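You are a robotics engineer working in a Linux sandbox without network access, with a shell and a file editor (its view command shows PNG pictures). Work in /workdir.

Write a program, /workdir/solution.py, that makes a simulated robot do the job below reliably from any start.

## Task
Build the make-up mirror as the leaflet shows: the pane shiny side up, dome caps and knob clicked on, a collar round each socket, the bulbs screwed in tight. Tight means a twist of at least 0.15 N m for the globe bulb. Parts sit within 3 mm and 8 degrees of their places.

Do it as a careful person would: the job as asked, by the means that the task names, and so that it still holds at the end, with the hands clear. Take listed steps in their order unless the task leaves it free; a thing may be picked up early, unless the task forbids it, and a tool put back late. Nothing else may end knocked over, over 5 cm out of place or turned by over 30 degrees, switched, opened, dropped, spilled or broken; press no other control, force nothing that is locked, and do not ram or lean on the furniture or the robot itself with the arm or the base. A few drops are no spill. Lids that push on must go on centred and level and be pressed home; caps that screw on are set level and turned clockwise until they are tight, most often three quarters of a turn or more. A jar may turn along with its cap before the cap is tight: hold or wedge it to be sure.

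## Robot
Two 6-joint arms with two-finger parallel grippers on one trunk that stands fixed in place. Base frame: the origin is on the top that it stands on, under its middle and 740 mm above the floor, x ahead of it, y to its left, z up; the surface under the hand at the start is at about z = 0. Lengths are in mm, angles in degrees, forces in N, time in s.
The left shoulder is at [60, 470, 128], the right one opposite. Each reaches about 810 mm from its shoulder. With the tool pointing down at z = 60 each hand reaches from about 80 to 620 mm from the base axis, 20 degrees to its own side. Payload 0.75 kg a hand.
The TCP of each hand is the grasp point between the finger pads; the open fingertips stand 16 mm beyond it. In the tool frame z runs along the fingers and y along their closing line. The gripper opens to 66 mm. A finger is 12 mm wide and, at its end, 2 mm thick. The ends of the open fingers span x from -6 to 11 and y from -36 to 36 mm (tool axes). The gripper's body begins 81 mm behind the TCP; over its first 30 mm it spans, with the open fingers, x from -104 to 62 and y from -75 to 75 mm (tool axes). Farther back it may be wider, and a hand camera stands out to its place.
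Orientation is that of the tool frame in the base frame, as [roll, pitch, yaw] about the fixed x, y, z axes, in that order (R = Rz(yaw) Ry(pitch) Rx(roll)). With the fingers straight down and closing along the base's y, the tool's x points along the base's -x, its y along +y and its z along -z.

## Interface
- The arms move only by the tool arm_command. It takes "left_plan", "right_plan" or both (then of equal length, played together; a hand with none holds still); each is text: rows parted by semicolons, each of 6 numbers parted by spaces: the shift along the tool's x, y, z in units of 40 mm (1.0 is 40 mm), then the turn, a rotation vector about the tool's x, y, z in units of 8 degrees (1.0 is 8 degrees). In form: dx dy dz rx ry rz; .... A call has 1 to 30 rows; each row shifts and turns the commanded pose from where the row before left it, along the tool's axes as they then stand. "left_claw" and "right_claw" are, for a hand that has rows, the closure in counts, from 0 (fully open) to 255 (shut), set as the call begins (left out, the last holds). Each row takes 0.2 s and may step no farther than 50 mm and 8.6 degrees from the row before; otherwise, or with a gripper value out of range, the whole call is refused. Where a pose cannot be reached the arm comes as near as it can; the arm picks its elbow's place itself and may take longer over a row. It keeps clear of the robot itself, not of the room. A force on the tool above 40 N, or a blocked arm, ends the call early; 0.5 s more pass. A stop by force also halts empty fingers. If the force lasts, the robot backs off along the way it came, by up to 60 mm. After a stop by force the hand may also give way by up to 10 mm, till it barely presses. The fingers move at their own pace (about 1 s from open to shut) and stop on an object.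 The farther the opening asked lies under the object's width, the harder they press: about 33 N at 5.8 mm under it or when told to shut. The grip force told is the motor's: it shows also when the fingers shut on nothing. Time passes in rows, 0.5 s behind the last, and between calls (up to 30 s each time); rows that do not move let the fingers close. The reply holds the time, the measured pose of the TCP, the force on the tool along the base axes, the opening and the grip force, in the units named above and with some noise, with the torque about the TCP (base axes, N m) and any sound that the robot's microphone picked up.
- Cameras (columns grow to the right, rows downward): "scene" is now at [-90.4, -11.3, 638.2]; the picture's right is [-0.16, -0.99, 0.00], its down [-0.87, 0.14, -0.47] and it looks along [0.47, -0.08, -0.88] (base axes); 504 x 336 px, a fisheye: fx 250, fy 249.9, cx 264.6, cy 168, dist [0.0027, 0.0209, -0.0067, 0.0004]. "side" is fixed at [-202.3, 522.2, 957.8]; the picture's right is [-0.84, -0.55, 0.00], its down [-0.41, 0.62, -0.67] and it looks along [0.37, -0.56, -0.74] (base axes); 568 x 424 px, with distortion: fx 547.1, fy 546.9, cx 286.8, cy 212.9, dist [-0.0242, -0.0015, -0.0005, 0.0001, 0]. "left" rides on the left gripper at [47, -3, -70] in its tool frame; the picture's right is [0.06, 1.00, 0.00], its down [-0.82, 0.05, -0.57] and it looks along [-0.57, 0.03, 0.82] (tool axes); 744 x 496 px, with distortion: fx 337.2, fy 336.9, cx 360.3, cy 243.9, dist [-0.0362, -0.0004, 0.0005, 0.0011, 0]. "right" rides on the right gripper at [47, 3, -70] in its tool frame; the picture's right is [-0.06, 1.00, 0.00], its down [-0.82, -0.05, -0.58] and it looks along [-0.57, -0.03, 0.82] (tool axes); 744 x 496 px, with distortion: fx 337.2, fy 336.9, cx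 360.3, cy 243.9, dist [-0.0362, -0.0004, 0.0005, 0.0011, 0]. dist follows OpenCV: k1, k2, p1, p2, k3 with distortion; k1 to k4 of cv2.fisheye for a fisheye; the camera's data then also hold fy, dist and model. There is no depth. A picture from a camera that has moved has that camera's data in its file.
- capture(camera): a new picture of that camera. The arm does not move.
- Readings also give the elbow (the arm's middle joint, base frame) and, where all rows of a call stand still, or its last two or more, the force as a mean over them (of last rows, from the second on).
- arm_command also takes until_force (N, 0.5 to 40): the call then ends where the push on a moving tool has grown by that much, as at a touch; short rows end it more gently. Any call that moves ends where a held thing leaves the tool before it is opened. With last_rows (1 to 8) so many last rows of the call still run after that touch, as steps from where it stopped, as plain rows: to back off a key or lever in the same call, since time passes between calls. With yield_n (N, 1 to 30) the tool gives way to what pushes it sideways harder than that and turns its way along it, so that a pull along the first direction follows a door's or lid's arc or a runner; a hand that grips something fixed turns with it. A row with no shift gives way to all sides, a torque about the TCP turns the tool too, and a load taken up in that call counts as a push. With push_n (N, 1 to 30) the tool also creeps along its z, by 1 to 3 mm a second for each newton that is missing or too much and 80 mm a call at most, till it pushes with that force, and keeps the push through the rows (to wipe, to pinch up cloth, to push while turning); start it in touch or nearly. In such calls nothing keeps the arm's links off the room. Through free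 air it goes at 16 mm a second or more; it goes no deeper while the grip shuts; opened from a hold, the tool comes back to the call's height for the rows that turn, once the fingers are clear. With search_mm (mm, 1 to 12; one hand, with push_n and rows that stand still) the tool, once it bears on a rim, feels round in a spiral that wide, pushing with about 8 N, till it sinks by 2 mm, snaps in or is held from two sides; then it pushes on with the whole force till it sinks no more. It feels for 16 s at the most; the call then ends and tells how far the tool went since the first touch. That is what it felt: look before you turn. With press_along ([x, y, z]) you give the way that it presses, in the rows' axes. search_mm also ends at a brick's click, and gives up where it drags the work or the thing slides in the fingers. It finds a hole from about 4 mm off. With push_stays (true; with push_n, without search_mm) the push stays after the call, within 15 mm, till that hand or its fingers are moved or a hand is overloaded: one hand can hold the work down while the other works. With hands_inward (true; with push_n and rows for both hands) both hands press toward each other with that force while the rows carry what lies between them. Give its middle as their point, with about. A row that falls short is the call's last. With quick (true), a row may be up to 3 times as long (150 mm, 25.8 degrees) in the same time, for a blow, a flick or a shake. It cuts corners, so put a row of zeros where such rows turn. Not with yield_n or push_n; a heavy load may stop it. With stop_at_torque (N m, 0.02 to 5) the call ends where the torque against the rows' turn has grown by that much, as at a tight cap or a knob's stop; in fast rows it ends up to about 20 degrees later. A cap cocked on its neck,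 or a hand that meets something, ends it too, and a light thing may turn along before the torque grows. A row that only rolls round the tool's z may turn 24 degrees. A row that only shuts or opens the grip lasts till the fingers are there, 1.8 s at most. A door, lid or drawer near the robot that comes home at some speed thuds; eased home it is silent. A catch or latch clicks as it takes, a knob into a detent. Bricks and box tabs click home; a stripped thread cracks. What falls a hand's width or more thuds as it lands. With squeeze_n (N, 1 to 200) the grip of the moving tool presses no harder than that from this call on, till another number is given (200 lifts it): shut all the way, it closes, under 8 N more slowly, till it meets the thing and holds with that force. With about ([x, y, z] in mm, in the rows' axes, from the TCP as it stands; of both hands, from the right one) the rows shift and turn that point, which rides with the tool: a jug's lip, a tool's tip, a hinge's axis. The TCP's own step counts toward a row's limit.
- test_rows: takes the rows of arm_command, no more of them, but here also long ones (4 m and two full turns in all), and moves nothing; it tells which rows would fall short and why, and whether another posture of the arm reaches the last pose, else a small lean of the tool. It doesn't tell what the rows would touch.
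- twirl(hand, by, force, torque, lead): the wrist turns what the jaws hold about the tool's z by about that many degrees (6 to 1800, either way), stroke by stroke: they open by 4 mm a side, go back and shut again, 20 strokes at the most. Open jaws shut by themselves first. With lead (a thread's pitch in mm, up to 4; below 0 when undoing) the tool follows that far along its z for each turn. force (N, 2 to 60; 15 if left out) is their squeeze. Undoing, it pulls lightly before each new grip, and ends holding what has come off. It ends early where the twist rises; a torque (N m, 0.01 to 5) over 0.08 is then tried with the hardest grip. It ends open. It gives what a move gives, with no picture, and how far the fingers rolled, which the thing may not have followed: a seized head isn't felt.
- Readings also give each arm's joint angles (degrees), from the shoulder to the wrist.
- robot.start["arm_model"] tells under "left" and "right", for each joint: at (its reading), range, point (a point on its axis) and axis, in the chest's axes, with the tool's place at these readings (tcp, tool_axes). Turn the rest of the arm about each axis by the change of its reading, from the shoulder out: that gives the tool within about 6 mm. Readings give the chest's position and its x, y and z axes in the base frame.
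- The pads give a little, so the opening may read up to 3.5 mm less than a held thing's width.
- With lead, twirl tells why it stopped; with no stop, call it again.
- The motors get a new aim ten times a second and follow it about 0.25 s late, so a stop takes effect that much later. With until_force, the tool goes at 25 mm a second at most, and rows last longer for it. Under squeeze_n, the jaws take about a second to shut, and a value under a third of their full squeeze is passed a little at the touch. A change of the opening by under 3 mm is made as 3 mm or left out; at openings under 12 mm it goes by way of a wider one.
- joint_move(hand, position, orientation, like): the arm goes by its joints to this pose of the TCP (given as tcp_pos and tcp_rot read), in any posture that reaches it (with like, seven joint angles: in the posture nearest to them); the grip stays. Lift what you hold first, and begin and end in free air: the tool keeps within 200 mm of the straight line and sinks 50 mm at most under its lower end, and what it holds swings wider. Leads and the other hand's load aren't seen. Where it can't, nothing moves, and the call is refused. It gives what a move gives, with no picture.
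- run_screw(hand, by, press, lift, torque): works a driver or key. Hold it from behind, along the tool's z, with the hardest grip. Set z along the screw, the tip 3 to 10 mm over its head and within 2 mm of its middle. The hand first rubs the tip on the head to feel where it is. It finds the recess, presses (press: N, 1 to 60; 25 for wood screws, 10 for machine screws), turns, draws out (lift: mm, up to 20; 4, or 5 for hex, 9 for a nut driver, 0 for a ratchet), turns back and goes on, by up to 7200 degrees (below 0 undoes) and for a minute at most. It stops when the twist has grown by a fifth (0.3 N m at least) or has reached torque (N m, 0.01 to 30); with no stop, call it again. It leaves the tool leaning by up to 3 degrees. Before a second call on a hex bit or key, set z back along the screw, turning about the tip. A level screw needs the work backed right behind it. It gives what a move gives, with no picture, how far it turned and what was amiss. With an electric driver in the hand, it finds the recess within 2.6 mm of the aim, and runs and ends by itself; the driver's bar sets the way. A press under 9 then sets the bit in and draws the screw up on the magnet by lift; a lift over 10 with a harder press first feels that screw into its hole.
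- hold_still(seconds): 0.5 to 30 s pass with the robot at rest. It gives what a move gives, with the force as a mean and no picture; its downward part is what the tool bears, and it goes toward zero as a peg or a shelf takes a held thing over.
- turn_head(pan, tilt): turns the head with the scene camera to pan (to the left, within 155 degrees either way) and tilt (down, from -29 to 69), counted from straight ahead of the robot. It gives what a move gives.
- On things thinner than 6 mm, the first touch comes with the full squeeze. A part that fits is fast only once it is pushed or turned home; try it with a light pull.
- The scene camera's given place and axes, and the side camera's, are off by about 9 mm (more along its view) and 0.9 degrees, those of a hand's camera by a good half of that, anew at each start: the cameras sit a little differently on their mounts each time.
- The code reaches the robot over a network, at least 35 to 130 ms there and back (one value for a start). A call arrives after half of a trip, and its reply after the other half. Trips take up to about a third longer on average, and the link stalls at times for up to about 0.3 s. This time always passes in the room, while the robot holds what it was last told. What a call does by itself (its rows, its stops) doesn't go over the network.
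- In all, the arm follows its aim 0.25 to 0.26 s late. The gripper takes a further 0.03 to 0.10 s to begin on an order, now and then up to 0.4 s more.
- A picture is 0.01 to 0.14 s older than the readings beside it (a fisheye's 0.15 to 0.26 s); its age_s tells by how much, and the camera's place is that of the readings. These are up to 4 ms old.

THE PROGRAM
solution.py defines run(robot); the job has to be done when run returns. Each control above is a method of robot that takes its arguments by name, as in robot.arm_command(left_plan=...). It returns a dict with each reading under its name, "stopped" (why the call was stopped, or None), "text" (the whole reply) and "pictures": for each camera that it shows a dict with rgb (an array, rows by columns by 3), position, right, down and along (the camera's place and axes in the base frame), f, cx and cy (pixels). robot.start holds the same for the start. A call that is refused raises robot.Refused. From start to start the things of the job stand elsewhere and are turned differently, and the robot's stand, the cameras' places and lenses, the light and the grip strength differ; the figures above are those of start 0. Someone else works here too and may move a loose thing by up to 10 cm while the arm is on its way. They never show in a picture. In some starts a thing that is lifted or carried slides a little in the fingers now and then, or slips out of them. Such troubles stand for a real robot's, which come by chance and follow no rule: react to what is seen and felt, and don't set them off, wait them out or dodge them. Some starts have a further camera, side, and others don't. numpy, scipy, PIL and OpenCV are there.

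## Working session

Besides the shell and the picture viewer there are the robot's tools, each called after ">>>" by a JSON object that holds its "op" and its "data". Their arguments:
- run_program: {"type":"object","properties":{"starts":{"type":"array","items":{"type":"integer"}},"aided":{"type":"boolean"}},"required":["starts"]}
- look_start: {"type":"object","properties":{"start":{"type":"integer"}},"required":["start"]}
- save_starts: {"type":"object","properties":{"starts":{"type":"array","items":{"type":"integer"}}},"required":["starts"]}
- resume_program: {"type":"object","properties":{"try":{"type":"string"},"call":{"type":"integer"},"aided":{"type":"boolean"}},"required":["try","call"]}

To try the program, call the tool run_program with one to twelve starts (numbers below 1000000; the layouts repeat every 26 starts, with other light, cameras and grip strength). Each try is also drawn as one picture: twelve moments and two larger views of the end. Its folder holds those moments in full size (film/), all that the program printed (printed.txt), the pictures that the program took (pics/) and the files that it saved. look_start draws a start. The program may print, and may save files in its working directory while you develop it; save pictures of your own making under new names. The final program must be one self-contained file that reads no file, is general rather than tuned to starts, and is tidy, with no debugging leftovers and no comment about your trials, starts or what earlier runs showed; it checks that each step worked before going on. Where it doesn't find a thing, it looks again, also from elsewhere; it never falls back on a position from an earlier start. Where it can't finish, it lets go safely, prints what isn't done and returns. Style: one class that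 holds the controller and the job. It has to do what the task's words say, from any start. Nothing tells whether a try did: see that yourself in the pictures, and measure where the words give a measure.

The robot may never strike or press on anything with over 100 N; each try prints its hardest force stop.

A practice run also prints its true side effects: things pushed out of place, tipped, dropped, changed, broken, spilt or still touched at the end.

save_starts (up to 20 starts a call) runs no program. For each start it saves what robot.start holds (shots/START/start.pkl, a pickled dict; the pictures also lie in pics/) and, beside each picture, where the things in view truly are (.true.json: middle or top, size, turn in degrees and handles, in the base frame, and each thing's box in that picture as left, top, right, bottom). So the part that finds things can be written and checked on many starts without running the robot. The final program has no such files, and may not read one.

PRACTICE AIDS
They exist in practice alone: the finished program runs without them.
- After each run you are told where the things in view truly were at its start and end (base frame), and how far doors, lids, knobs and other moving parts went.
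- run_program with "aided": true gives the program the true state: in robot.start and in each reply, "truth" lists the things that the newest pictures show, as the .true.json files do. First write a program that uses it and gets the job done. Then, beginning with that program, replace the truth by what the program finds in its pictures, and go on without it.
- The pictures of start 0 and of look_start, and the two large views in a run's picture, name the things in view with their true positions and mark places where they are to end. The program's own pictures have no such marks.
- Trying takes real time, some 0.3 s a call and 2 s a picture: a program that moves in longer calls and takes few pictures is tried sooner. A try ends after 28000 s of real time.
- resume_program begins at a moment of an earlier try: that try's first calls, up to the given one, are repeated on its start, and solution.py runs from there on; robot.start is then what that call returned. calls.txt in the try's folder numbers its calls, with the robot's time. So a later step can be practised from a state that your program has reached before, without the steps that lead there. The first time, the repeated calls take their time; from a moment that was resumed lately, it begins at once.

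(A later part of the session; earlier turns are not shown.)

```bash
cd /workdir; cat src/d_seeing.py
```

```text
    # ---- Looking ----

    def capture(self, camera):
        picture = self.robot.capture(camera=camera)["pictures"][camera]
        if camera not in self.casts:
            self.casts[camera] = colour_cast(picture)
        return make_view(picture, self.casts[camera], camera_pose(picture))

    def look(self, arm, margin=2):
        """A view from a hand's camera at its true pose, with the fingers marked as hiding what lies behind."""
        view = self.capture(arm.name)
        view.q = backward(inv(arm.shoulder) @ view.pose @ inv(arm.read_mount))
        view.tool = self.tool(arm, view.q)
        view.pose = view.tool @ arm.mount
        for piece in finger_pieces(arm.width):
            paint(view, view.hidden, carry(view.tool, piece), margin)
        return view

    @staticmethod
    def hiding(view, bodies, margin=2):
        """The same view, with these bodies hiding what lies behind them too."""
        masked = Record(**vars(view))
        masked.hidden = view.hidden.copy()
        for points in bodies:
            paint(view, masked.hidden, points, margin)
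        return masked

    def view_options(self, arm, point, distances, downward):
        """Free joint angles at which the camera sees a point, clear of the fingers, about this steeply."""
        aim = spin(0, 20) @ (0, 0, 1)
        options = [tool_poses(point, carry(arm.mount, aim * distance), np.arange(0, 360, 15), 75 - np.array(downward))[0]
                   for distance in distances]
        q = self.joints(arm, np.concatenate(options))
        q = q[~np.isnan(q).any(1)]
        blocks = self.obstacles() + self.arm_blocks(self.other(arm))
        return q[self.gaps(arm, q, blocks, OPEN_WIDTH, arm.held).min(1) > 30] if len(q) else q

    def look_at(self, arm, point, distance, downward=(90, 80, 70, 60, 50, 40), turn=None):
        """Look at a point as steeply as the arm can, with the wrist about as it is or turned to `turn`."""
        near = arm.q if turn is None else np.r_[arm.q[:5], turn]
        for angle in downward:
            q = self.view_options(arm, point, [distance], [angle])
            if len(q):
                cost = self.effort(near, q) + self.unease(self.tool(arm, q))
                self.travel(arm, q[cost.argmin()], OPEN_WIDTH if arm.held is None else None)
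                return self.look(arm)
        raise RuntimeError("the %s camera cannot be brought to look at %s" % (arm.name, np.round(point)))

    def find_frame(self, view):
        """Search a scene view for the frame; the standoffs, or its last pose, tell which way round it lies."""
        found, score = search_from_above(view, view.masks["pink"], BOARD_TOP, BOARD_HALF, range(-90, 90, 3))
        if score < 0.35:
            return None
        ways = [found, found @ pose(spin(2, 180))]
        if self.frame is not None:
            return max(ways, key=lambda M: M[:3, 0] @ self.frame[:3, 0])
        ways = [fit(view, lambda v, M: frame_traces(v, M, False), M, (10, 10, 0, 0, 0, 3), (4, 3, 2)).pose for M in ways]
        dots = np.vstack([ring(4, np.r_[stud, 42], 6) for stud in STUDS])
        return min(ways, key=lambda M: sample(view.masks["pink"], project(view, dots, M)[None]).mean())

    def find_large_things(self):
        """Find the frame, the leaflet, the rack and the pane with the scene camera."""
        for pan, tilt in (0, 58), (-25, 55), (25, 55), (0, 45), (0, 68):
            self.read(self.robot.turn_head(pan=pan, tilt=tilt))
            view = self.capture("scene")
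            frame = self.find_frame(view)
            if frame is not None:
                break
        else:
            raise RuntimeError("the frame is not to be seen")
        self.frame = frame
        view = self.hiding(view, map(block_points, self.frame_blocks()[:1] + self.base_blocks()), 1)
        other = 1 - 2 * view.masks["green"]
        self.leaflet = fit(view, leaflet_traces, self.find_leaflet(view, other), (15, 15, 0, 0, 0, 4), (6, 4, 3, 2, 2)).pose
        view = self.hiding(view, [carry(self.leaflet, leaflet_face([-1, 1], [0, LEAFLET_TOP]))], 1)
        rack, score = search_from_above(view, view.masks["wood"] - view.masks["green"], RACK_TOP, RACK_HALF, range(-90, 90, 5))
        self.rack = fit(view, rack_traces, rack, (15, 15, 0, 0, 0, 4), (6, 4, 3, 2, 2)).pose if score > 0.7 else None
        view = self.hiding(view, map(block_points, self.rack_blocks()), 1)
        pane, score = search_from_above(view, other, REST_TOP + PANE_THICKNESS, PANE_HALF, range(-90, 90, 4))
        self.pane = self.rest = lifted(pane, REST_TOP) if score > 0.8 else None

    @staticmethod
    def find_leaflet(view, other):
        """The pose of the leaflet's foot: a leaning sheet with the table beside it and in front of it."""
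        other = cv2.GaussianBlur(other * (view.hidden == 0), (0, 0), 1)
        heights, foot = [15, 40, 65, 90], np.linspace(-0.9, 0.9, 8)
        inside = np.vstack([leaflet_face([-0.95, 0.95], heights), leaflet_face(foot, [15])])
        outside = np.vstack([leaflet_face([-1.05, 1.05], heights), leaflet_face(foot, [-4])])
        x, y, yaw = (a.ravel() for a in np.meshgrid(np.arange(400, 680, 7), np.arange(-400, 400, 7), np.arange(-8, 9, 4)))
        poses = pose(spin(2, yaw), np.c_[x, y, 0 * x])
        score = (sample(other, project(view, inside, poses)) - sample(other, project(view, outside, poses))).mean(1)
        return poses[score.argmax()]

    def fit_frame(self, view, start, spread, reaches, bodies=()):
        """Fit the frame to a hand camera's view, leaving out what the pane, the bulbs and these bodies hide."""
        bodies = list(bodies) + [block_points(obstacle) for obstacle in self.pane_blocks()]
        bodies += [body for part in self.fitted if part.kind is BULB for body in self.bodies(view, BULB, self.seat_pose(part))]
        return fit(self.hiding(view, bodies), lambda v, M: frame_traces(v, M, not self.pane_fitted), start, spread, reaches)

    def sight_frame(self, view):
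        """Fit the frame to a view in which it may lie far from where it is expected."""
        moved = search_from_above(view, view.masks["pink"] - view.masks["green"], BOARD_TOP, BOARD_HALF,
                                  bearing(self.frame[:3, 0]) + np.arange(-45, 46, 5))[0]
        return best_fit([self.fit_frame(view, search_frame(view, start, spread), (30, 30, 30, 6, 6, 6), (12, 8, 5, 3, 2, 2))
                         for start, spread in ((self.frame, (15, 15, 15, 4, 4, 4)), (moved, (12, 12, 12, 2.5, 2.5, 2.5)))])

    def measure_frame(self, view, bodies=()):
        """The frame's pose as this view has it, if it shows enough of it. The pose that is kept follows."""
        seen = self.fit_frame(view, self.frame, (3, 3, 0.7, 0.15, 0.15, 0.6), (12, 7, 4, 2, 2), bodies)
        if seen.count > 14 and seen.share > 0.5:
            self.place_frame(seen.pose)
            return seen.pose
        if seen.visible > 45:
            self.frame_in_doubt = True
            raise RuntimeError("the frame is not where it was")
        return self.frame

    def find_frame_again(self, arm):
        self.park(self.other(arm))
        seen = self.sight_frame(self.look_at(arm, self.on_frame((0, 0), BOARD_TOP), 380))
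        if seen.count < 80 or seen.share < 0.55:
            raise RuntimeError("the frame is not to be seen")
        self.place_frame(seen.pose)
        self.frame_in_doubt = False

    def place_frame(self, M):
        self.frame = flat(M)
        if self.pane_fitted:
            self.pane = self.frame @ shift(*PANE_SEAT, STANDOFF_TOP)

    @staticmethod
    def bodies(view, kind, M):
        return [carry(M, piece) for piece in part_pieces(view, M, kind)]

    # ---- Calibration ----

    def calibrate(self, arm):
        """Fit the arm's shoulder, joint zeros and camera mount to pictures of the frame and of its own fingertips."""
        middle = self.on_frame((0, 0), BOARD_TOP)
        options = self.view_options(arm, middle, (290, 350, 410), range(50, 100, 8))
        options = options[self.tool(arm, options)[:, 2, 3] > 170]
        chosen = [options[self.effort(arm.q, options).argmin()]]
        while len(chosen) < 12:
            apart = norm((options[:, None] - np.array(chosen)) * (3, 2.5, 2, 1, 1.2, 0.5), axis=2)
            chosen.append(options[apart.min(1).argmax()])
        first = sorted(chosen[:6], key=lambda q: q[5] * np.sign(np.mean(np.array(chosen[:6])[:, 5]) - arm.q[5]))
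        shots, brightest = [], 0
        for q in first + chosen[6:]:
            try:
                self.travel(arm, q, OPEN_WIDTH)
            except RuntimeError as trouble:
                print(trouble)
            view = self.look(arm, margin=30)
            brightest = np.maximum(brightest, view.image.mean(2))
            seen = self.sight_frame(view)
            if seen.count > 150 and seen.share > 0.75:
                shots.append((view.q, self.frame @ inv(seen.pose) @ view.pose))
                corners = finger_corners(brightest) if len(shots) >= 6 else None
                if self.adjust(arm, shots, view, corners) and corners is not None:
                    arm.calibrated = True
                    return
        raise RuntimeError("the %s arm could not be calibrated" % arm.name)

    def adjust(self, arm, shots, view, corners):
        """Set the arm's model from (joint readings, true camera pose) pairs; true if it explains them."""
        q, cameras = (np.array(column) for column in zip(*shots))
        spread = np.array([12, 12, 3, 1, 1, 1.5] + [3] * 5 + [3, 3, 5, 0.5, 0.5, 0.5])

        def misfit(x):
            x = x * spread
            arm.base, arm.offset, arm.mount = arm.shoulder @ twist(x[:6]), np.r_[0, x[6:11]], arm.read_mount @ twist(x[11:])
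            off = untwist(inv(self.tool(arm, q)) @ cameras @ inv(arm.mount)) * (2.5, 2.5, 2.5, 14, 14, 14)
            tips = [] if corners is None else 3 * (pixels(view, carry(inv(arm.mount), FINGER_CORNERS)) - corners)
            return np.r_[off.ravel(), np.ravel(tips)]

        x = solve(misfit, np.zeros(len(spread)), 3)
        x = solve(misfit, x, 4, scale=np.where(np.arange(len(misfit(x))) < 6 * len(q), 3, np.inf))
        off = abs(misfit(x))
        explained = off[:6 * len(q)].reshape(-1, 6).max(1) < 5
        return explained.sum() >= max(6, len(q) - 2) and off[6 * len(q):].max(initial=0) < 6 and abs(x[:2]).max() < 4

    # ---- Finding the loose parts ----

    def observe(self, view, anywhere=False):
        """Bring what is known of the loose things up to date with a hand camera's view.

        Parts are looked for on the table and in the rack; with `anywhere`, missing ones also on the frame and the pane.
        """
        self.rack, self.leaflet = self.follow(view, rack_traces, self.rack), self.follow(view, leaflet_traces, self.leaflet)
        known = [carry(self.leaflet, leaflet_face([-1, 1], [0, 80, 160, LEAFLET_TOP]))]
        known += [body for part in self.fitted for body in self.bodies(view, part.kind, self.seat_pose(part))]
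        known += map(block_points, self.base_blocks() + self.mast_blocks())
        everywhere = self.hiding(view, known)
        off_pane = self.hiding(everywhere, map(block_points, self.pane_blocks()))
        found = self.spot_bulbs(off_pane)
        bulbs = [body for bulb in found for body in self.bodies(view, BULB, bulb.pose)]
        table = self.hiding(off_pane, bulbs + [block_points(large) for large in self.frame_blocks() + self.rack_blocks()])
        found += self.spot_small_parts(table, (CAP, KNOB, COLLAR))
        for part in list(self.loose):
            middle = project(view, ring(part.kind.radius * 0.75, self.middle(part), 12))
            exposed = in_view(off_pane if part.kind is BULB else table, middle).all() and self.range_of(view, part.pose) < 450
            if exposed and sample(view.masks[part.kind.colour], middle[None]).mean() < 0.1:
                self.forget(part)
        for new in found:
            self.remember(view, new)
        if anywhere:
            border = self.hiding(everywhere, bulbs + [block_points(edge) for edge in self.frame_blocks()[1:5]], 0)
            for kind in self.missing():
                found = self.spot_bulbs(everywhere, True) if kind is BULB else self.spot_small_parts(border, [kind])
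                for new in sorted(found, key=lambda seen: -seen.whole):
                    if any(kind is lacking for lacking in self.missing()):
                        self.remember(view, new)

    def remember(self, view, new):
        """Keep the sighting of a part, unless a much better one of that place is known."""
        new.doubt = self.range_of(view, new.pose) / new.whole ** 2
        same = [part for part in self.loose if norm(self.middle(part) - self.middle(new)) < new.kind.radius + 12]
        if all(new.doubt < max(part.doubt, 400) for part in same):
            self.loose = [part for part in self.loose if all(part is not old for old in same)] + [new]

    def forget(self, part):
        self.loose = [other for other in self.loose if other is not part]

    @staticmethod
    def follow(view, traces_of, M):
        """A better pose of the rack or the leaflet, if the view shows it well."""
        if M is None or carry(inv(view.pose), M[:3, 3])[2] < 80:
            return M
        seen = fit(view, traces_of, M, (5, 5, 0, 0, 0, 1), (14, 9, 5, 3, 2))
        return seen.pose if seen.count > 35 and seen.share > 0.8 else M

    @staticmethod
    def middle(part):
        return carry(part.pose, (0, 0, 0 if part.kind is BULB else part.kind.height / 2))

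    @staticmethod
    def range_of(view, M):
        return norm(M[:3, 3] - view.pose[:3, 3])

    def resting_points(self, view, pixel, height):
        """The points that a pixel may show, if they are this high over the table or over something on it."""
        ray, points = sight(view, pixel), []
        for level in (0, RACK_TOP, BOARD_TOP, SOCKET_TOP, STANDOFF_TOP + PANE_THICKNESS) if ray[2] < -0.45 else []:
            point = view.pose[:3, 3] + ray * (level + height - view.pose[2, 3]) / ray[2]
            if -90 < point[0] < 780 and abs(point[1]) < 820 and level in self.ground(point):
                points.append(point)
        return points

    def spot_small_parts(self, view, kinds):
        found = []
        for kind in kinds:
            mask = ((view.masks[kind.colour] > 0.5) & (view.hidden == 0)).astype(np.uint8)
            mask = cv2.morphologyEx(mask, cv2.MORPH_OPEN, np.ones((3, 3), np.uint8))
            for outline in cv2.findContours(mask, cv2.RETR_EXTERNAL, cv2.CHAIN_APPROX_SIMPLE)[0]:
                blob, tries = cv2.moments(cv2.convexHull(outline)), []
                if blob["m00"] < 50:
                    continue
                for point in self.resting_points(view, (blob["m10"] / blob["m00"], blob["m01"] / blob["m00"]), kind.height / 2):
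                    M = pose(at=point - (0, 0, kind.height / 2))
                    area = cv2.contourArea(cv2.convexHull(project(view, part_pieces(view, M, kind)[0], M).astype(np.float32)))
                    if 0.45 < blob["m00"] / area < (1.5 if point[2] < STANDOFF_TOP else 2.2):
                        tries.append(self.fit_resting(view, kind, point))
                seen = best_fit(tries)
                if seen.share > 0.7 and seen.whole > 0.5:
                    found.append(seen)
        return found

    def fit_part(self, view, kind, start, spread, pivot=None):
        reach = np.clip(1400 / self.range_of(view, start), 3, 12)
        seen = fit(view, lambda v, M: part_traces(v, M, kind), start, spread, (reach, reach * 0.6, 3, 2), pivot)
        seen.kind = kind
        return seen

    def fit_resting(self, view, kind, middle):
        """Fit a small part whose middle would be here if it stood upright; it may have fallen on its side or top."""
        centring = shift(0, 0, -kind.height / 2)
        upright = self.fit_part(view, kind, pose(at=middle) @ centring, (6, 6, 1, 0, 0, 0))
        if upright.share > (0.72 if kind is COLLAR else 0.88):
            return upright
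        signed = (2 * view.masks[kind.colour] - 1) * (view.hidden == 0)
        raised = middle + (0, 0, kind.radius - kind.height / 2)
        ways = [pose(spin(2, yaw) @ spin(1, 90), raised) @ centring for yaw in range(0, 360, 15)]
        tries = []
        for start in sorted(ways, key=lambda M: -overlap(view, M, kind, signed))[:3]:
            tries.append(self.fit_part(view, kind, start, (6, 6, 1, 0, 0, 10), pose(at=raised)))
        if kind is CAP:
            tries.append(self.fit_part(view, kind, pose(spin(1, 180), middle) @ centring, (6, 6, 1, 0, 0, 0)))
        tipped = best_fit(tries)
        return tipped if tipped.share > max(upright.share + 0.15, 0.8) else upright

    def spot_bulbs(self, view, anywhere=False):
        white = ((view.masks["white"] > 0.5) & (view.hidden == 0)).astype(np.uint8)
        depth = cv2.distanceTransform(np.pad(white, 1), cv2.DIST_L2, 5)[1:-1, 1:-1]
        peaks = (depth > 7) & (depth >= cv2.dilate(depth, np.ones((15, 15), np.uint8)))
        found = []
        for row, column in sorted(zip(*np.nonzero(peaks)), key=lambda peak: -depth[peak])[:40]:
            points = self.resting_points(view, (column, row), BULB.radius)
            points += [point for point in self.resting_points(view, (column, row), 45) if point[2] > 45]
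            globes = []
            for point in points:
                size = BULB.radius * view.focal[0] / carry(inv(view.pose), point)[2]
                new = all(norm(point - bulb.pose[:3, 3]) > 35 for bulb in found)
                if new and 0.7 < depth[row, column] / size < 1.25 and (anywhere or max(self.ground(point)) < BOARD_TOP):
                    globes.append(fit(view, body_traces, pose(at=point), (10, 10, 10, 0, 0, 0), (size / 3 + 2, size / 6 + 2, 3, 2)))
            globe = best_fit(globes)
            if globe.share > 0.5 and globe.whole > 0.4:
                seen = self.fit_bulb(view, globe.pose[:3, 3])
                if seen.share > 0.6 and seen.whole > 0.45 and all(norm((seen.pose - bulb.pose)[:3, 3]) > 35 for bulb in found):
                    found.append(seen)
        return found

    def fit_bulb(self, view, middle):
        """Fit a bulb about a globe: it lies, leans on something, or stands in the rack or a socket."""
        bulb = np.maximum(2 * view.masks["white"] - 1, -view.masks["green"] - view.masks["pink"] - 0.2) * (view.hidden == 0)
        ray, ground, tries = unit(middle - view.pose[:3, 3]), self.ground(middle), []
        rests = [(level + BULB.radius, lean) for level in {0, ground[0]} for lean in (LYING_LEAN, 100)]
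        rests += [(RACK_TOP + 42, 0)] * (RACK_TOP in ground) + [(BULB.seated + THREAD_LENGTH, 0)] * (SOCKET_TOP in ground)
        for height, lean in rests:
            point = middle + ray * (height - middle[2]) / ray[2]
            if norm(point - middle) < 0.1 * norm(middle - view.pose[:3, 3]) + 5:
                ways = [pose(spin(2, yaw) @ spin(1, lean), point) for yaw in range(0, 360 if lean else 1, 15)]
                start = max(ways, key=lambda M: overlap(view, M, BULB, bulb))
                ways = [pose(spin(2, yaw) @ start[:3, :3], point) for yaw in (0, -5, 5)]
                start = max(ways, key=lambda M: overlap(view, M, BULB, bulb))
                tries.append(self.fit_part(view, BULB, start, (4, 4, 2, 12, 4, 0), start))
                tries[-1].count *= 0.9 if lean > 90 else 1
        return best_fit(tries)

    def missing(self):
        """The kinds of which fewer are known than the mirror needs."""
        known = self.loose + self.fitted + [arm.held for arm in self.arms if arm.held]
        return [kind for kind in KINDS if sum(part.kind is kind for part in known) < len(kind.seats)]

    def survey(self, arm, anywhere=False, turn=None):
        """Look over this arm's half of the table, until all parts are known."""
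        for x, y in (620, 330), (450, 450), (270, 520), (230, 250), (60, 200), (150, -40), (520, 60), (80, 640):
            if self.missing():
                self.glance(arm, np.array([x, y * arm.side, 0]), 400 if turn is None else 330, anywhere, turn)

    def glance(self, arm, point, distance, anywhere=False, turn=None):
        try:
            self.observe(self.look_at(arm, point, distance, turn=turn), anywhere)
        except RuntimeError as trouble:
            print(trouble)
```

```bash
cd /workdir; cat src/e_parts.py
```

```text
    # ---- Choosing grasps ----

    @staticmethod
    def opening(kind):
        return min(2 * kind.radius + 20, OPEN_WIDTH)

    def best(self, arm, tools, blocks, width, back=(0, 0, 0), up=0, near=None):
        """Costs of tool poses that are reached from a pose `back` along the tool and `up`."""
        q, before = self.joints(arm, tools), self.joints(arm, lifted(tools @ shift(*back), up))
        leeway = self.leeway(arm, q)
        q[~(np.minimum(leeway, self.leeway(arm, before)) > 1).all(1) | (abs(q - before).max(1) > 50)] = np.nan
        cost = self.crowding(arm, q, blocks, width)
        before[~np.isfinite(cost)] = np.nan
        cost += self.crowding(arm, before, blocks, width) / 2 + self.unease(tools)
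        strain = np.maximum(8 - leeway, 0) @ (1, 1, 1, 1, 2, 1) / 4 + np.maximum(45 - q[:, 2], 0) / 10 + abs(q[:, 3]) / 60
        return np.nan_to_num(cost + strain, nan=np.inf, posinf=np.inf) + self.effort(arm.q if near is None else near, q) / 4

    def grasp_poses(self, part):
        """Tool poses that hold a part between the fingertips, and the tilt of each."""
        kind, upright = part.kind, part.pose[2, 2]
        headings = bearing(part.pose[:3, 2]) + np.arange(0, 360, 10)
        if kind is BULB:
            return tool_poses(part.pose[:3, 3], (3.8, 0, 7), headings, np.arange(-45, 55, 9))
        if abs(upright) < 0.85:
            return tool_poses(carry(part.pose, (0, 0, 9.5)), (3.8, 0, 11.7), headings[::18], np.arange(-48, 50, 8))
        foot = carry(part.pose, (0, 0, kind.height * (upright < 0)))
        tools, tilts = tool_poses(foot, (3.8, 0, 11.7), headings, np.arange(-48, 50, 8))
        tools[:, 2, 3] += 4 * np.cos(np.radians(tilts)) + 5 * abs(np.sin(np.radians(tilts))) + (3 if kind is COLLAR else 4.5)
        return tools, tilts

    def grasps(self, arm, part, to_fit):
        """The best grasp at each tilt, as records of cost, tool pose and the part's pose in the tool."""
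        tools, tilts = self.grasp_poses(part)
        blocks, extra = self.obstacles(skip=part), abs(tilts) / (12 if part.kind is COLLAR else 25)
        if part.kind is BULB:
            blocks += part_blocks(BULB, part.pose)[1:]
            base = -(inv(tools) @ part.pose)[:, :3, 2]
            slant = np.degrees(np.arctan2(base[:, 0], base[:, 2]))
            fits = (slant > 26) & (slant < 60) & (abs(base[:, 1]) < 0.35)
            extra = np.where(abs(base[:, 1]) < 0.35, extra, np.inf)
            if to_fit or lean_of(part.pose) < 30:
                extra = np.where(fits, abs(slant - 38) / 8 + 8 * abs(base[:, 1]), np.inf)
        cost = np.full(len(tools), np.inf)
        tried = np.isfinite(extra)
        if tried.any():
            cost[tried] = extra[tried] + self.best(arm, tools[tried], blocks, self.opening(part.kind), (0, 0, -HOVER))
            cost[np.isnan(self.joints(arm, lifted(tools, 25))).any(1)] = np.inf
        picks = [np.where(tilts == tilt, cost, np.inf).argmin() for tilt in set(tilts[np.isfinite(cost)])]
        return sorted((Record(arm=arm, part=part, cost=cost[i], tool=tools[i], grip=inv(tools[i]) @ part.pose) for i in picks),
                      key=lambda grasp: grasp.cost)

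    def open_seats(self, kind):
        return [seat for seat in range(len(kind.seats))
                if not any(part.kind is kind and part.seat == seat for part in self.fitted)]

    def insertion(self, arm, part, grip, near=None):
        """The best open seat and the tool pose with the part in it; None if the arm reaches none with this grip."""
        if grip[2, 2] > -0.45:
            return None
        kind, blocks, places = part.kind, self.obstacles(skip=part), []
        strays = [obstacle for other in self.loose if other is not part for obstacle in part_blocks(other.kind, other.pose)]
        for seat in self.open_seats(kind):
            point = self.on_frame(kind.seats[seat], kind.seated + THREAD_LENGTH * (kind is BULB))
            if not strays or distance_to(strays, point[None])[0] > kind.radius + 1:
                tools = placements(grip, point, 0)
                cost = self.best(arm, tools, blocks, 2 * kind.radius + 10, up=kind.entry - kind.seated + 20, near=near)
                places.append(Record(cost=cost.min(), tool=tools[cost.argmin()], seat=seat))
        return cheapest(places)

    def direct_plan(self, arm, part, limit=np.inf):
        """The best grasp from which the same arm can fit the part; None if there is none under the limit."""
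        best = None
        for grasp in self.grasps(arm, part, True)[:8]:
            if grasp.cost < limit:
                place = self.insertion(arm, part, grasp.grip, self.joints(arm, grasp.tool))
                if place and grasp.cost + place.cost < limit:
                    limit = grasp.cost + place.cost
                    best = Record(cost=limit, grasp=grasp, lay=None)
        return best

    def resting_places(self, part, lean):
        """Free places on the table from which an arm could fit the part, were it laid there leaning so."""
        kind, blocks = part.kind, self.obstacles(skip=part)
        height = kind.radius if lean else 0
        spots = np.array([(x, y, 8) for x in range(90, 600, 20) for y in range(-420, 421, 20)], float)
        room = distance_to(blocks, spots) - kind.radius
        places = []
        for arm in self.arms:
            seats = np.array([self.on_frame(kind.seats[seat]) for seat in self.open_seats(kind)])
            if norm((seats - arm.base[:3, 3])[:, :2], axis=1).min() > 700:
                continue
            reach = np.array([norm(spots[:, :2] - each.base[:2, 3], axis=1) for each in self.arms])
            awkward = np.maximum(reach - 480, 0).sum(0) / 80 + np.maximum(300 - reach, 0).sum(0) / 40 + 30 / np.maximum(room, 1)
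            awkward[room < 16] = np.inf
            for _ in range(7):
                if np.isfinite(awkward.min()):
                    spot = spots[awkward.argmin()]
                    awkward[norm(spots - spot, axis=1) < 55] = np.inf
                    outward = bearing(spot - arm.base[:3, 3])
                    for turn in (180, 135, 225, 90, 270) if lean else (0,):
                        M = pose(spin(2, outward + turn) @ spin(1, lean), (spot[0], spot[1], height))
                        if kind is not BULB or distance_to(blocks, carry(M, [(0, 0, -32), (0, 0, -55)])).min() > 24:
                            places.append(Record(arm=arm, kind=kind, pose=M))
        return places

    def laying(self, arm, part, grip, places, near=None):
        """The best tool pose in which to lay a held part down at one of these places, with what fitting costs from there."""
        blocks, lays = self.obstacles(skip=part), []
        for place in places:
            lean = lean_of(place.pose)
            tools = placements(grip, place.pose[:3, 3], lean)
            if lean:
                turn = bearing(place.pose[:3, 2]) - bearing(tools[0, :3, :3] @ grip[:3, 2])
                tools = placements(grip, place.pose[:3, 3], lean, [turn])
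            cost = self.best(arm, tools, blocks, 2 * part.kind.radius + 10, up=40, near=near)
            lays.append(Record(cost=cost.min(), tool=tools[cost.argmin()], place=place))
        lays = sorted((lay for lay in lays if np.isfinite(lay.cost)), key=lambda lay: lay.cost)
        known, self.loose = self.loose, [other for other in self.loose if other is not part]
        for lay in lays:
            if not hasattr(lay.place, "onward"):
                plan = self.direct_plan(lay.place.arm, lay.place)
                lay.place.onward = plan.cost if plan else np.inf
            lay.cost += lay.place.onward
        self.loose = known
        return cheapest(lays)

    def relay_places(self, part):
        """Bulbs are laid down lying and other parts upright, or on their side if they are upside down."""
        return self.resting_places(part, LYING_LEAN if part.kind is BULB else 90 * (part.pose[2, 2] < -0.5))

    def relay_plan(self, parts):
        """The best way to move a part to where an arm can take it and fit it."""
        plans, places = [], {}
        for part in parts:
            for arm in self.arms:
                for grasp in self.grasps(arm, part, False)[:12 if abs(part.pose[2, 2]) < 0.85 or part.pose[2, 2] < 0 else 6]:
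                    if grasp.cost + RELAY_COST < min((plan.cost for plan in plans), default=np.inf):
                        key = part.pose[2, 2] < -0.5
                        places[key] = places.get(key) or self.relay_places(part)
                        lay = self.laying(arm, part, grasp.grip, places[key], self.joints(arm, grasp.tool))
                        if lay:
                            plans.append(Record(cost=grasp.cost + lay.cost + RELAY_COST, grasp=grasp, lay=lay))
        return cheapest(plans)

    def plan(self, kind):
        """Which part of a kind to take next and how, and where to lay it down if it has to change hands or grips.

        Parts on or beside the frame come first, since what is fitted later would be in the way of taking them.
        """
        parts = [part for part in self.loose if part.kind is kind]
        if not parts:
            raise RuntimeError("a %s is not to be found" % kind.name)
        away = distance_to([block(self.frame, FRAME_HALF, 200)], np.array([part.pose[:3, 3] for part in parts]))
        for reach in 0, 90 if kind is BULB else 0, np.inf:
            group, best = [part for part, distance in zip(parts, away) if distance < reach], None
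            for part, arm in itertools.product(group, self.arms):
                best = self.direct_plan(arm, part, best.cost if best else np.inf) or best
            if best is None or best.cost > RELAY_COST + 6:
                best = cheapest([plan for plan in (best, self.relay_plan(group)) if plan])
            if best and (best.cost < 16 or reach == np.inf):
                return best
        raise RuntimeError("no way is found to take a %s and fit it" % kind.name)

    # ---- Handling the small parts ----

    def track(self, view, kind, starts, spread, pivot=None):
        """The best fit of a part from several starts, trying no more once one fits well."""
        tries = []
        for start in starts:
            tries.append(self.fit_part(view, kind, start, spread, pivot))
            if tries[-1].share > 0.8:
                break
        return best_fit(tries)

    def find_again(self, view, part):
        """The record of a loose part, renewed from a close view."""
        kind, part.doubt = part.kind, np.inf
        self.observe(view)
        for new in self.loose:
            if new.kind is kind and new.doubt < 500 and norm((new.pose - part.pose)[:3, 3]) < 25:
                return new
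        if any(other is part for other in self.loose):
            seen = self.fit_bulb(view, part.pose[:3, 3]) if kind is BULB else self.fit_part(view, kind, part.pose, (4, 4, 2, 5, 5, 0))
            if seen.share > 0.6 and seen.whole > 0.4:
                part.pose, part.doubt = seen.pose, 500
                return part
        self.forget(part)
        raise RuntimeError("the %s is no longer where it was" % kind.name)

    def pick(self, grasp):
        """Look at the part from close by, take it and lift it; false if it lies otherwise than the plan had it."""
        arm, tool, kind = grasp.arm, grasp.tool, grasp.part.kind
        width, planned = self.opening(kind), grasp.part.pose
        self.park(self.other(arm))
        self.travel(arm, self.joints(arm, tool @ shift(0, 0, -HOVER)), width)
        part = self.find_again(self.look(arm), grasp.part)
        tool = pose(at=(part.pose - planned)[:3, 3]) @ tool
        crowding = self.crowding(arm, self.joints(arm, tool[None]), self.obstacles(skip=part), width, margin=0)[0]
        if crowding == np.inf or part.pose[:3, 2] @ planned[:3, 2] < np.cos(np.radians(9)):
            return False
        point = carry(inv(tool), part.pose[:3, 3])
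        self.settle(arm, tool @ shift(0, 0, -20), point, 2.5, 4)
        self.settle(arm, tool, point, 1.3)
        grip = inv(self.tool(arm)) @ part.pose
        self.set_fingers(arm, 0, squeeze_n=FULL_SQUEEZE)
        self.forget(part)
        if not self.holds(arm, kind):
            closed_to = arm.width
            self.set_fingers(arm, width)
            raise RuntimeError("the fingers closed to %.0f mm, not on the %s" % (closed_to, kind.name))
        grip[1, 3] -= carry(grip, (0, 0, 0 if kind is BULB else 8))[1]
        arm.held = Record(kind=kind, grip=grip, tries=0)
        self.rise(arm, 55)
        return True

    @staticmethod
    def holds(arm, kind):
        return abs(arm.width - (2 * kind.radius if kind else PANE_THICKNESS) + 1.5) < (4.5 if kind else 2.5)

    def measure_grip(self, arm, view):
        """Find how the held part lies in the fingers now; gives the pieces of its body."""
        kind = arm.held.kind
        if not self.holds(arm, kind):
            raise RuntimeError("the %s has slipped out" % kind.name)
        start = view.tool @ arm.held.grip
        pivot = pose(view.tool[:3, :3], carry(start, (0, 0, 0 if kind is BULB else 8)))
        slides = [(0, 0, 0), (0, 0, 4), (4, 0, 0), (-4, 0, 0), (0, 12, 0), (0, -12, 0), (0, 0, -4), (0, 0, 8)]
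        slides += [(0, turn, 0) for turn in (25, -25, 40, -40, 60, -60)]
        starts = [pivot @ pose(spin(1, turn), (x, 0, z)) @ inv(pivot) @ start for x, turn, z in slides]
        seen = self.track(view, kind, starts, (3, 0.7, 3, 6, 10, 6) if kind is BULB else (2, 0.5, 2, 1, 4, 0), pivot)
        if seen.share < 0.5:
            raise RuntimeError("the %s is not seen well in the fingers" % kind.name)
        arm.held.grip = inv(view.tool) @ seen.pose
        return self.bodies(view, kind, seen.pose)

    def aim(self, arm, place):
        """Measure both the frame and the grip over a seat, and give the tool pose with the part at the seat's entry."""
        kind, view = arm.held.kind, self.look(arm)
        frame = self.measure_frame(view, self.measure_grip(arm, view))
        R = turn_onto(place.tool[:3, :3] @ arm.held.grip[:3, 2], frame[:3, 2]) @ place.tool[:3, :3]
        return pose(R, carry(frame, np.r_[kind.seats[place.seat], kind.entry]) - R @ arm.held.grip[:3, 3])

    def let_go(self, arm):
        self.set_fingers(arm, 2 * arm.held.kind.radius + 12)
        arm.held = None
        self.rise(arm, HOVER)

    def click(self, arm):
        """Press down until a snap is heard, and take the load off again."""
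        for force in 18, 28:
            if not self.snapped:
                self.press(arm, force, 10)
        self.press(arm, 1, 8)

    def insert(self, arm, place):
        """Feel the held part into its seat and let go of it; caps and the knob are pressed until they click."""
        kind = arm.held.kind
        hover = lifted(place.tool, kind.entry + 20 - (place.tool @ arm.held.grip)[2, 3])
        self.travel(arm, self.joints(arm, hover))
        entry = self.aim(arm, place)
        if norm(untwist(inv(lifted(entry, 20)) @ self.tool(arm)) * (1, 1, 1, 2, 2, 2)) > 8:
            self.glide(arm, lifted(entry, 15))
            entry = self.aim(arm, place)

        def height():
            return kind.entry + (self.load_pose(arm) - entry @ arm.held.grip)[2, 3]

        self.snapped = False
        self.settle(arm, lifted(entry, 1.8), arm.held.grip[:3, 3], 0.5, 1)
        self.glide(arm, lifted(entry, -2), pace=0.05)
        self.press(arm, 3, 8)
        if height() > kind.entry - 2.5:
            self.press(arm, 4, 5, search_mm=4)
        if kind.engaged < height() < kind.entry - 2.5:
            self.press(arm, 4, 12)
        if height() > kind.engaged and not self.snapped:
            raise RuntimeError("the %s does not enter its seat" % kind.name)
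        clicks = kind is CAP or kind is KNOB
        if clicks:
            self.click(arm)
        part = Record(kind=kind, seat=place.seat, height=kind.seated + THREAD_LENGTH * (kind is BULB),
                      done=clicks and self.snapped, tries=0)
        self.fitted.append(part)
        self.let_go(arm)
        if kind is not BULB and not part.done:
            self.inspect(arm, self.look(arm), part)

    def inspect(self, arm, view, part):
        """See how a part lies that was left at its seat. It is done, or gets pressed home, or counts as loose again."""
        kind = part.kind
        frame = self.measure_frame(view, self.bodies(view, kind, self.seat_pose(part)))
        home = frame @ shift(*kind.seats[part.seat], kind.seated)
        seen = best_fit([fit(view, lambda v, M: body_traces(v, M, kind), lifted(home, up), (0.5, 0.5, 2, 1, 1, 0), (6, 4, 3, 2))
                         for up in (0, 3, 6)])
        off = carry(inv(home), seen.pose[:3, 3]) if seen.share > 0.6 and seen.count > 15 else np.full(3, np.inf)
        part.tries += 1
        if norm(off[:2]) < 2.5 and lean_of(seen.pose) < 6:
            if off[2] < 2.5 if kind is COLLAR else off[2] < 0.8 and part.tries > 1:
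                part.done = True
                return
            if kind is not COLLAR and off[2] < kind.engaged - kind.seated + 1 and part.tries < 3:
                return self.push_home(arm, part, carry(home, (0, 0, off[2] + kind.height)))
        leans = [pose(spin(2, yaw) @ spin(1, lean)) for lean in (15, 30) for yaw in range(0, 360, 45)]
        starts = [lifted(home, up) @ shift(0, 0, 8) @ M @ shift(0, 0, -8) for M in [np.eye(4)] + leans
                  for up in np.linspace(0, kind.entry - kind.seated, 3)]
        seen = self.track(view, kind, starts, (3, 3, 3, 6, 6, 0))
        if seen.share > 0.65 and seen.whole > 0.4:
            self.loose.append(Record(kind=kind, pose=seen.pose, doubt=500))
        elif part.tries < 4 and overlap(view, home, kind, (view.masks[kind.colour] - 0.3) * (view.hidden == 0)) >= 0:
            raise RuntimeError("it is not clear whether the %s is home" % kind.name)
        self.unfit(part)
        raise RuntimeError("the %s is not home in its seat" % kind.name)

    def unfit(self, part):
        self.fitted = [other for other in self.fitted if other is not part]

    def push_home(self, arm, part, top):
        """Press on the top of a cap or the knob with the shut fingertips."""
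        tip = FINGER_CORNERS.mean(0)
        tools, tilts = tool_poses(top + (0, 0, 3), tip, range(0, 360, 15), range(-24, 37, 6))
        cost = self.best(arm, tools, self.obstacles(skip=part), 0, up=20) + abs(tilts) / 6
        if cost.min() == np.inf:
            raise RuntimeError("the %s cannot be pressed from above" % part.kind.name)
        tool = tools[cost.argmin()]
        lowest = min(FINGER_CORNERS * (1, 0, 1), key=lambda corner: tool[2, :3] @ corner)
        tool = tool @ pose(at=tip - lowest)
        self.travel(arm, self.joints(arm, lifted(tool, 20)), 0)
        self.settle(arm, tool, lowest, 0.7, 1.5)
        self.snapped = False
        self.press(arm, 3, 4)
        self.click(arm)
        part.done = self.snapped
        self.rise(arm, 30)

    def lay_down(self, arm, lay):
        """Set the held part down on the table, once the place is seen to be free."""
        kind, target = arm.held.kind, lay.place.pose
        self.travel(arm, self.joints(arm, lifted(lay.tool, 40)))
        view = self.look(arm)
        self.observe(self.hiding(view, self.measure_grip(arm, view), 6))
        if distance_to(self.obstacles(), target[None, :3, 3])[0] < kind.radius + 6:
            raise RuntimeError("the place for the %s is taken" % kind.name)
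        point = arm.held.grip[:3, 3]
        R = turn_onto(lay.tool[:3, :3] @ arm.held.grip[:3, 2], target[:3, 2]) @ lay.tool[:3, :3]
        tool = pose(R, target[:3, 3] - R @ point)
        self.settle(arm, lifted(tool, 4), point, 3, 1.5)
        self.press(arm, 1.5, 4)
        part = Record(kind=kind, pose=pose(target[:3, :3], np.r_[self.load_pose(arm)[:2, 3], target[2, 3]]), doubt=500)
        self.loose.append(part)
        self.let_go(arm)
        self.find_again(self.look(arm), part)
```

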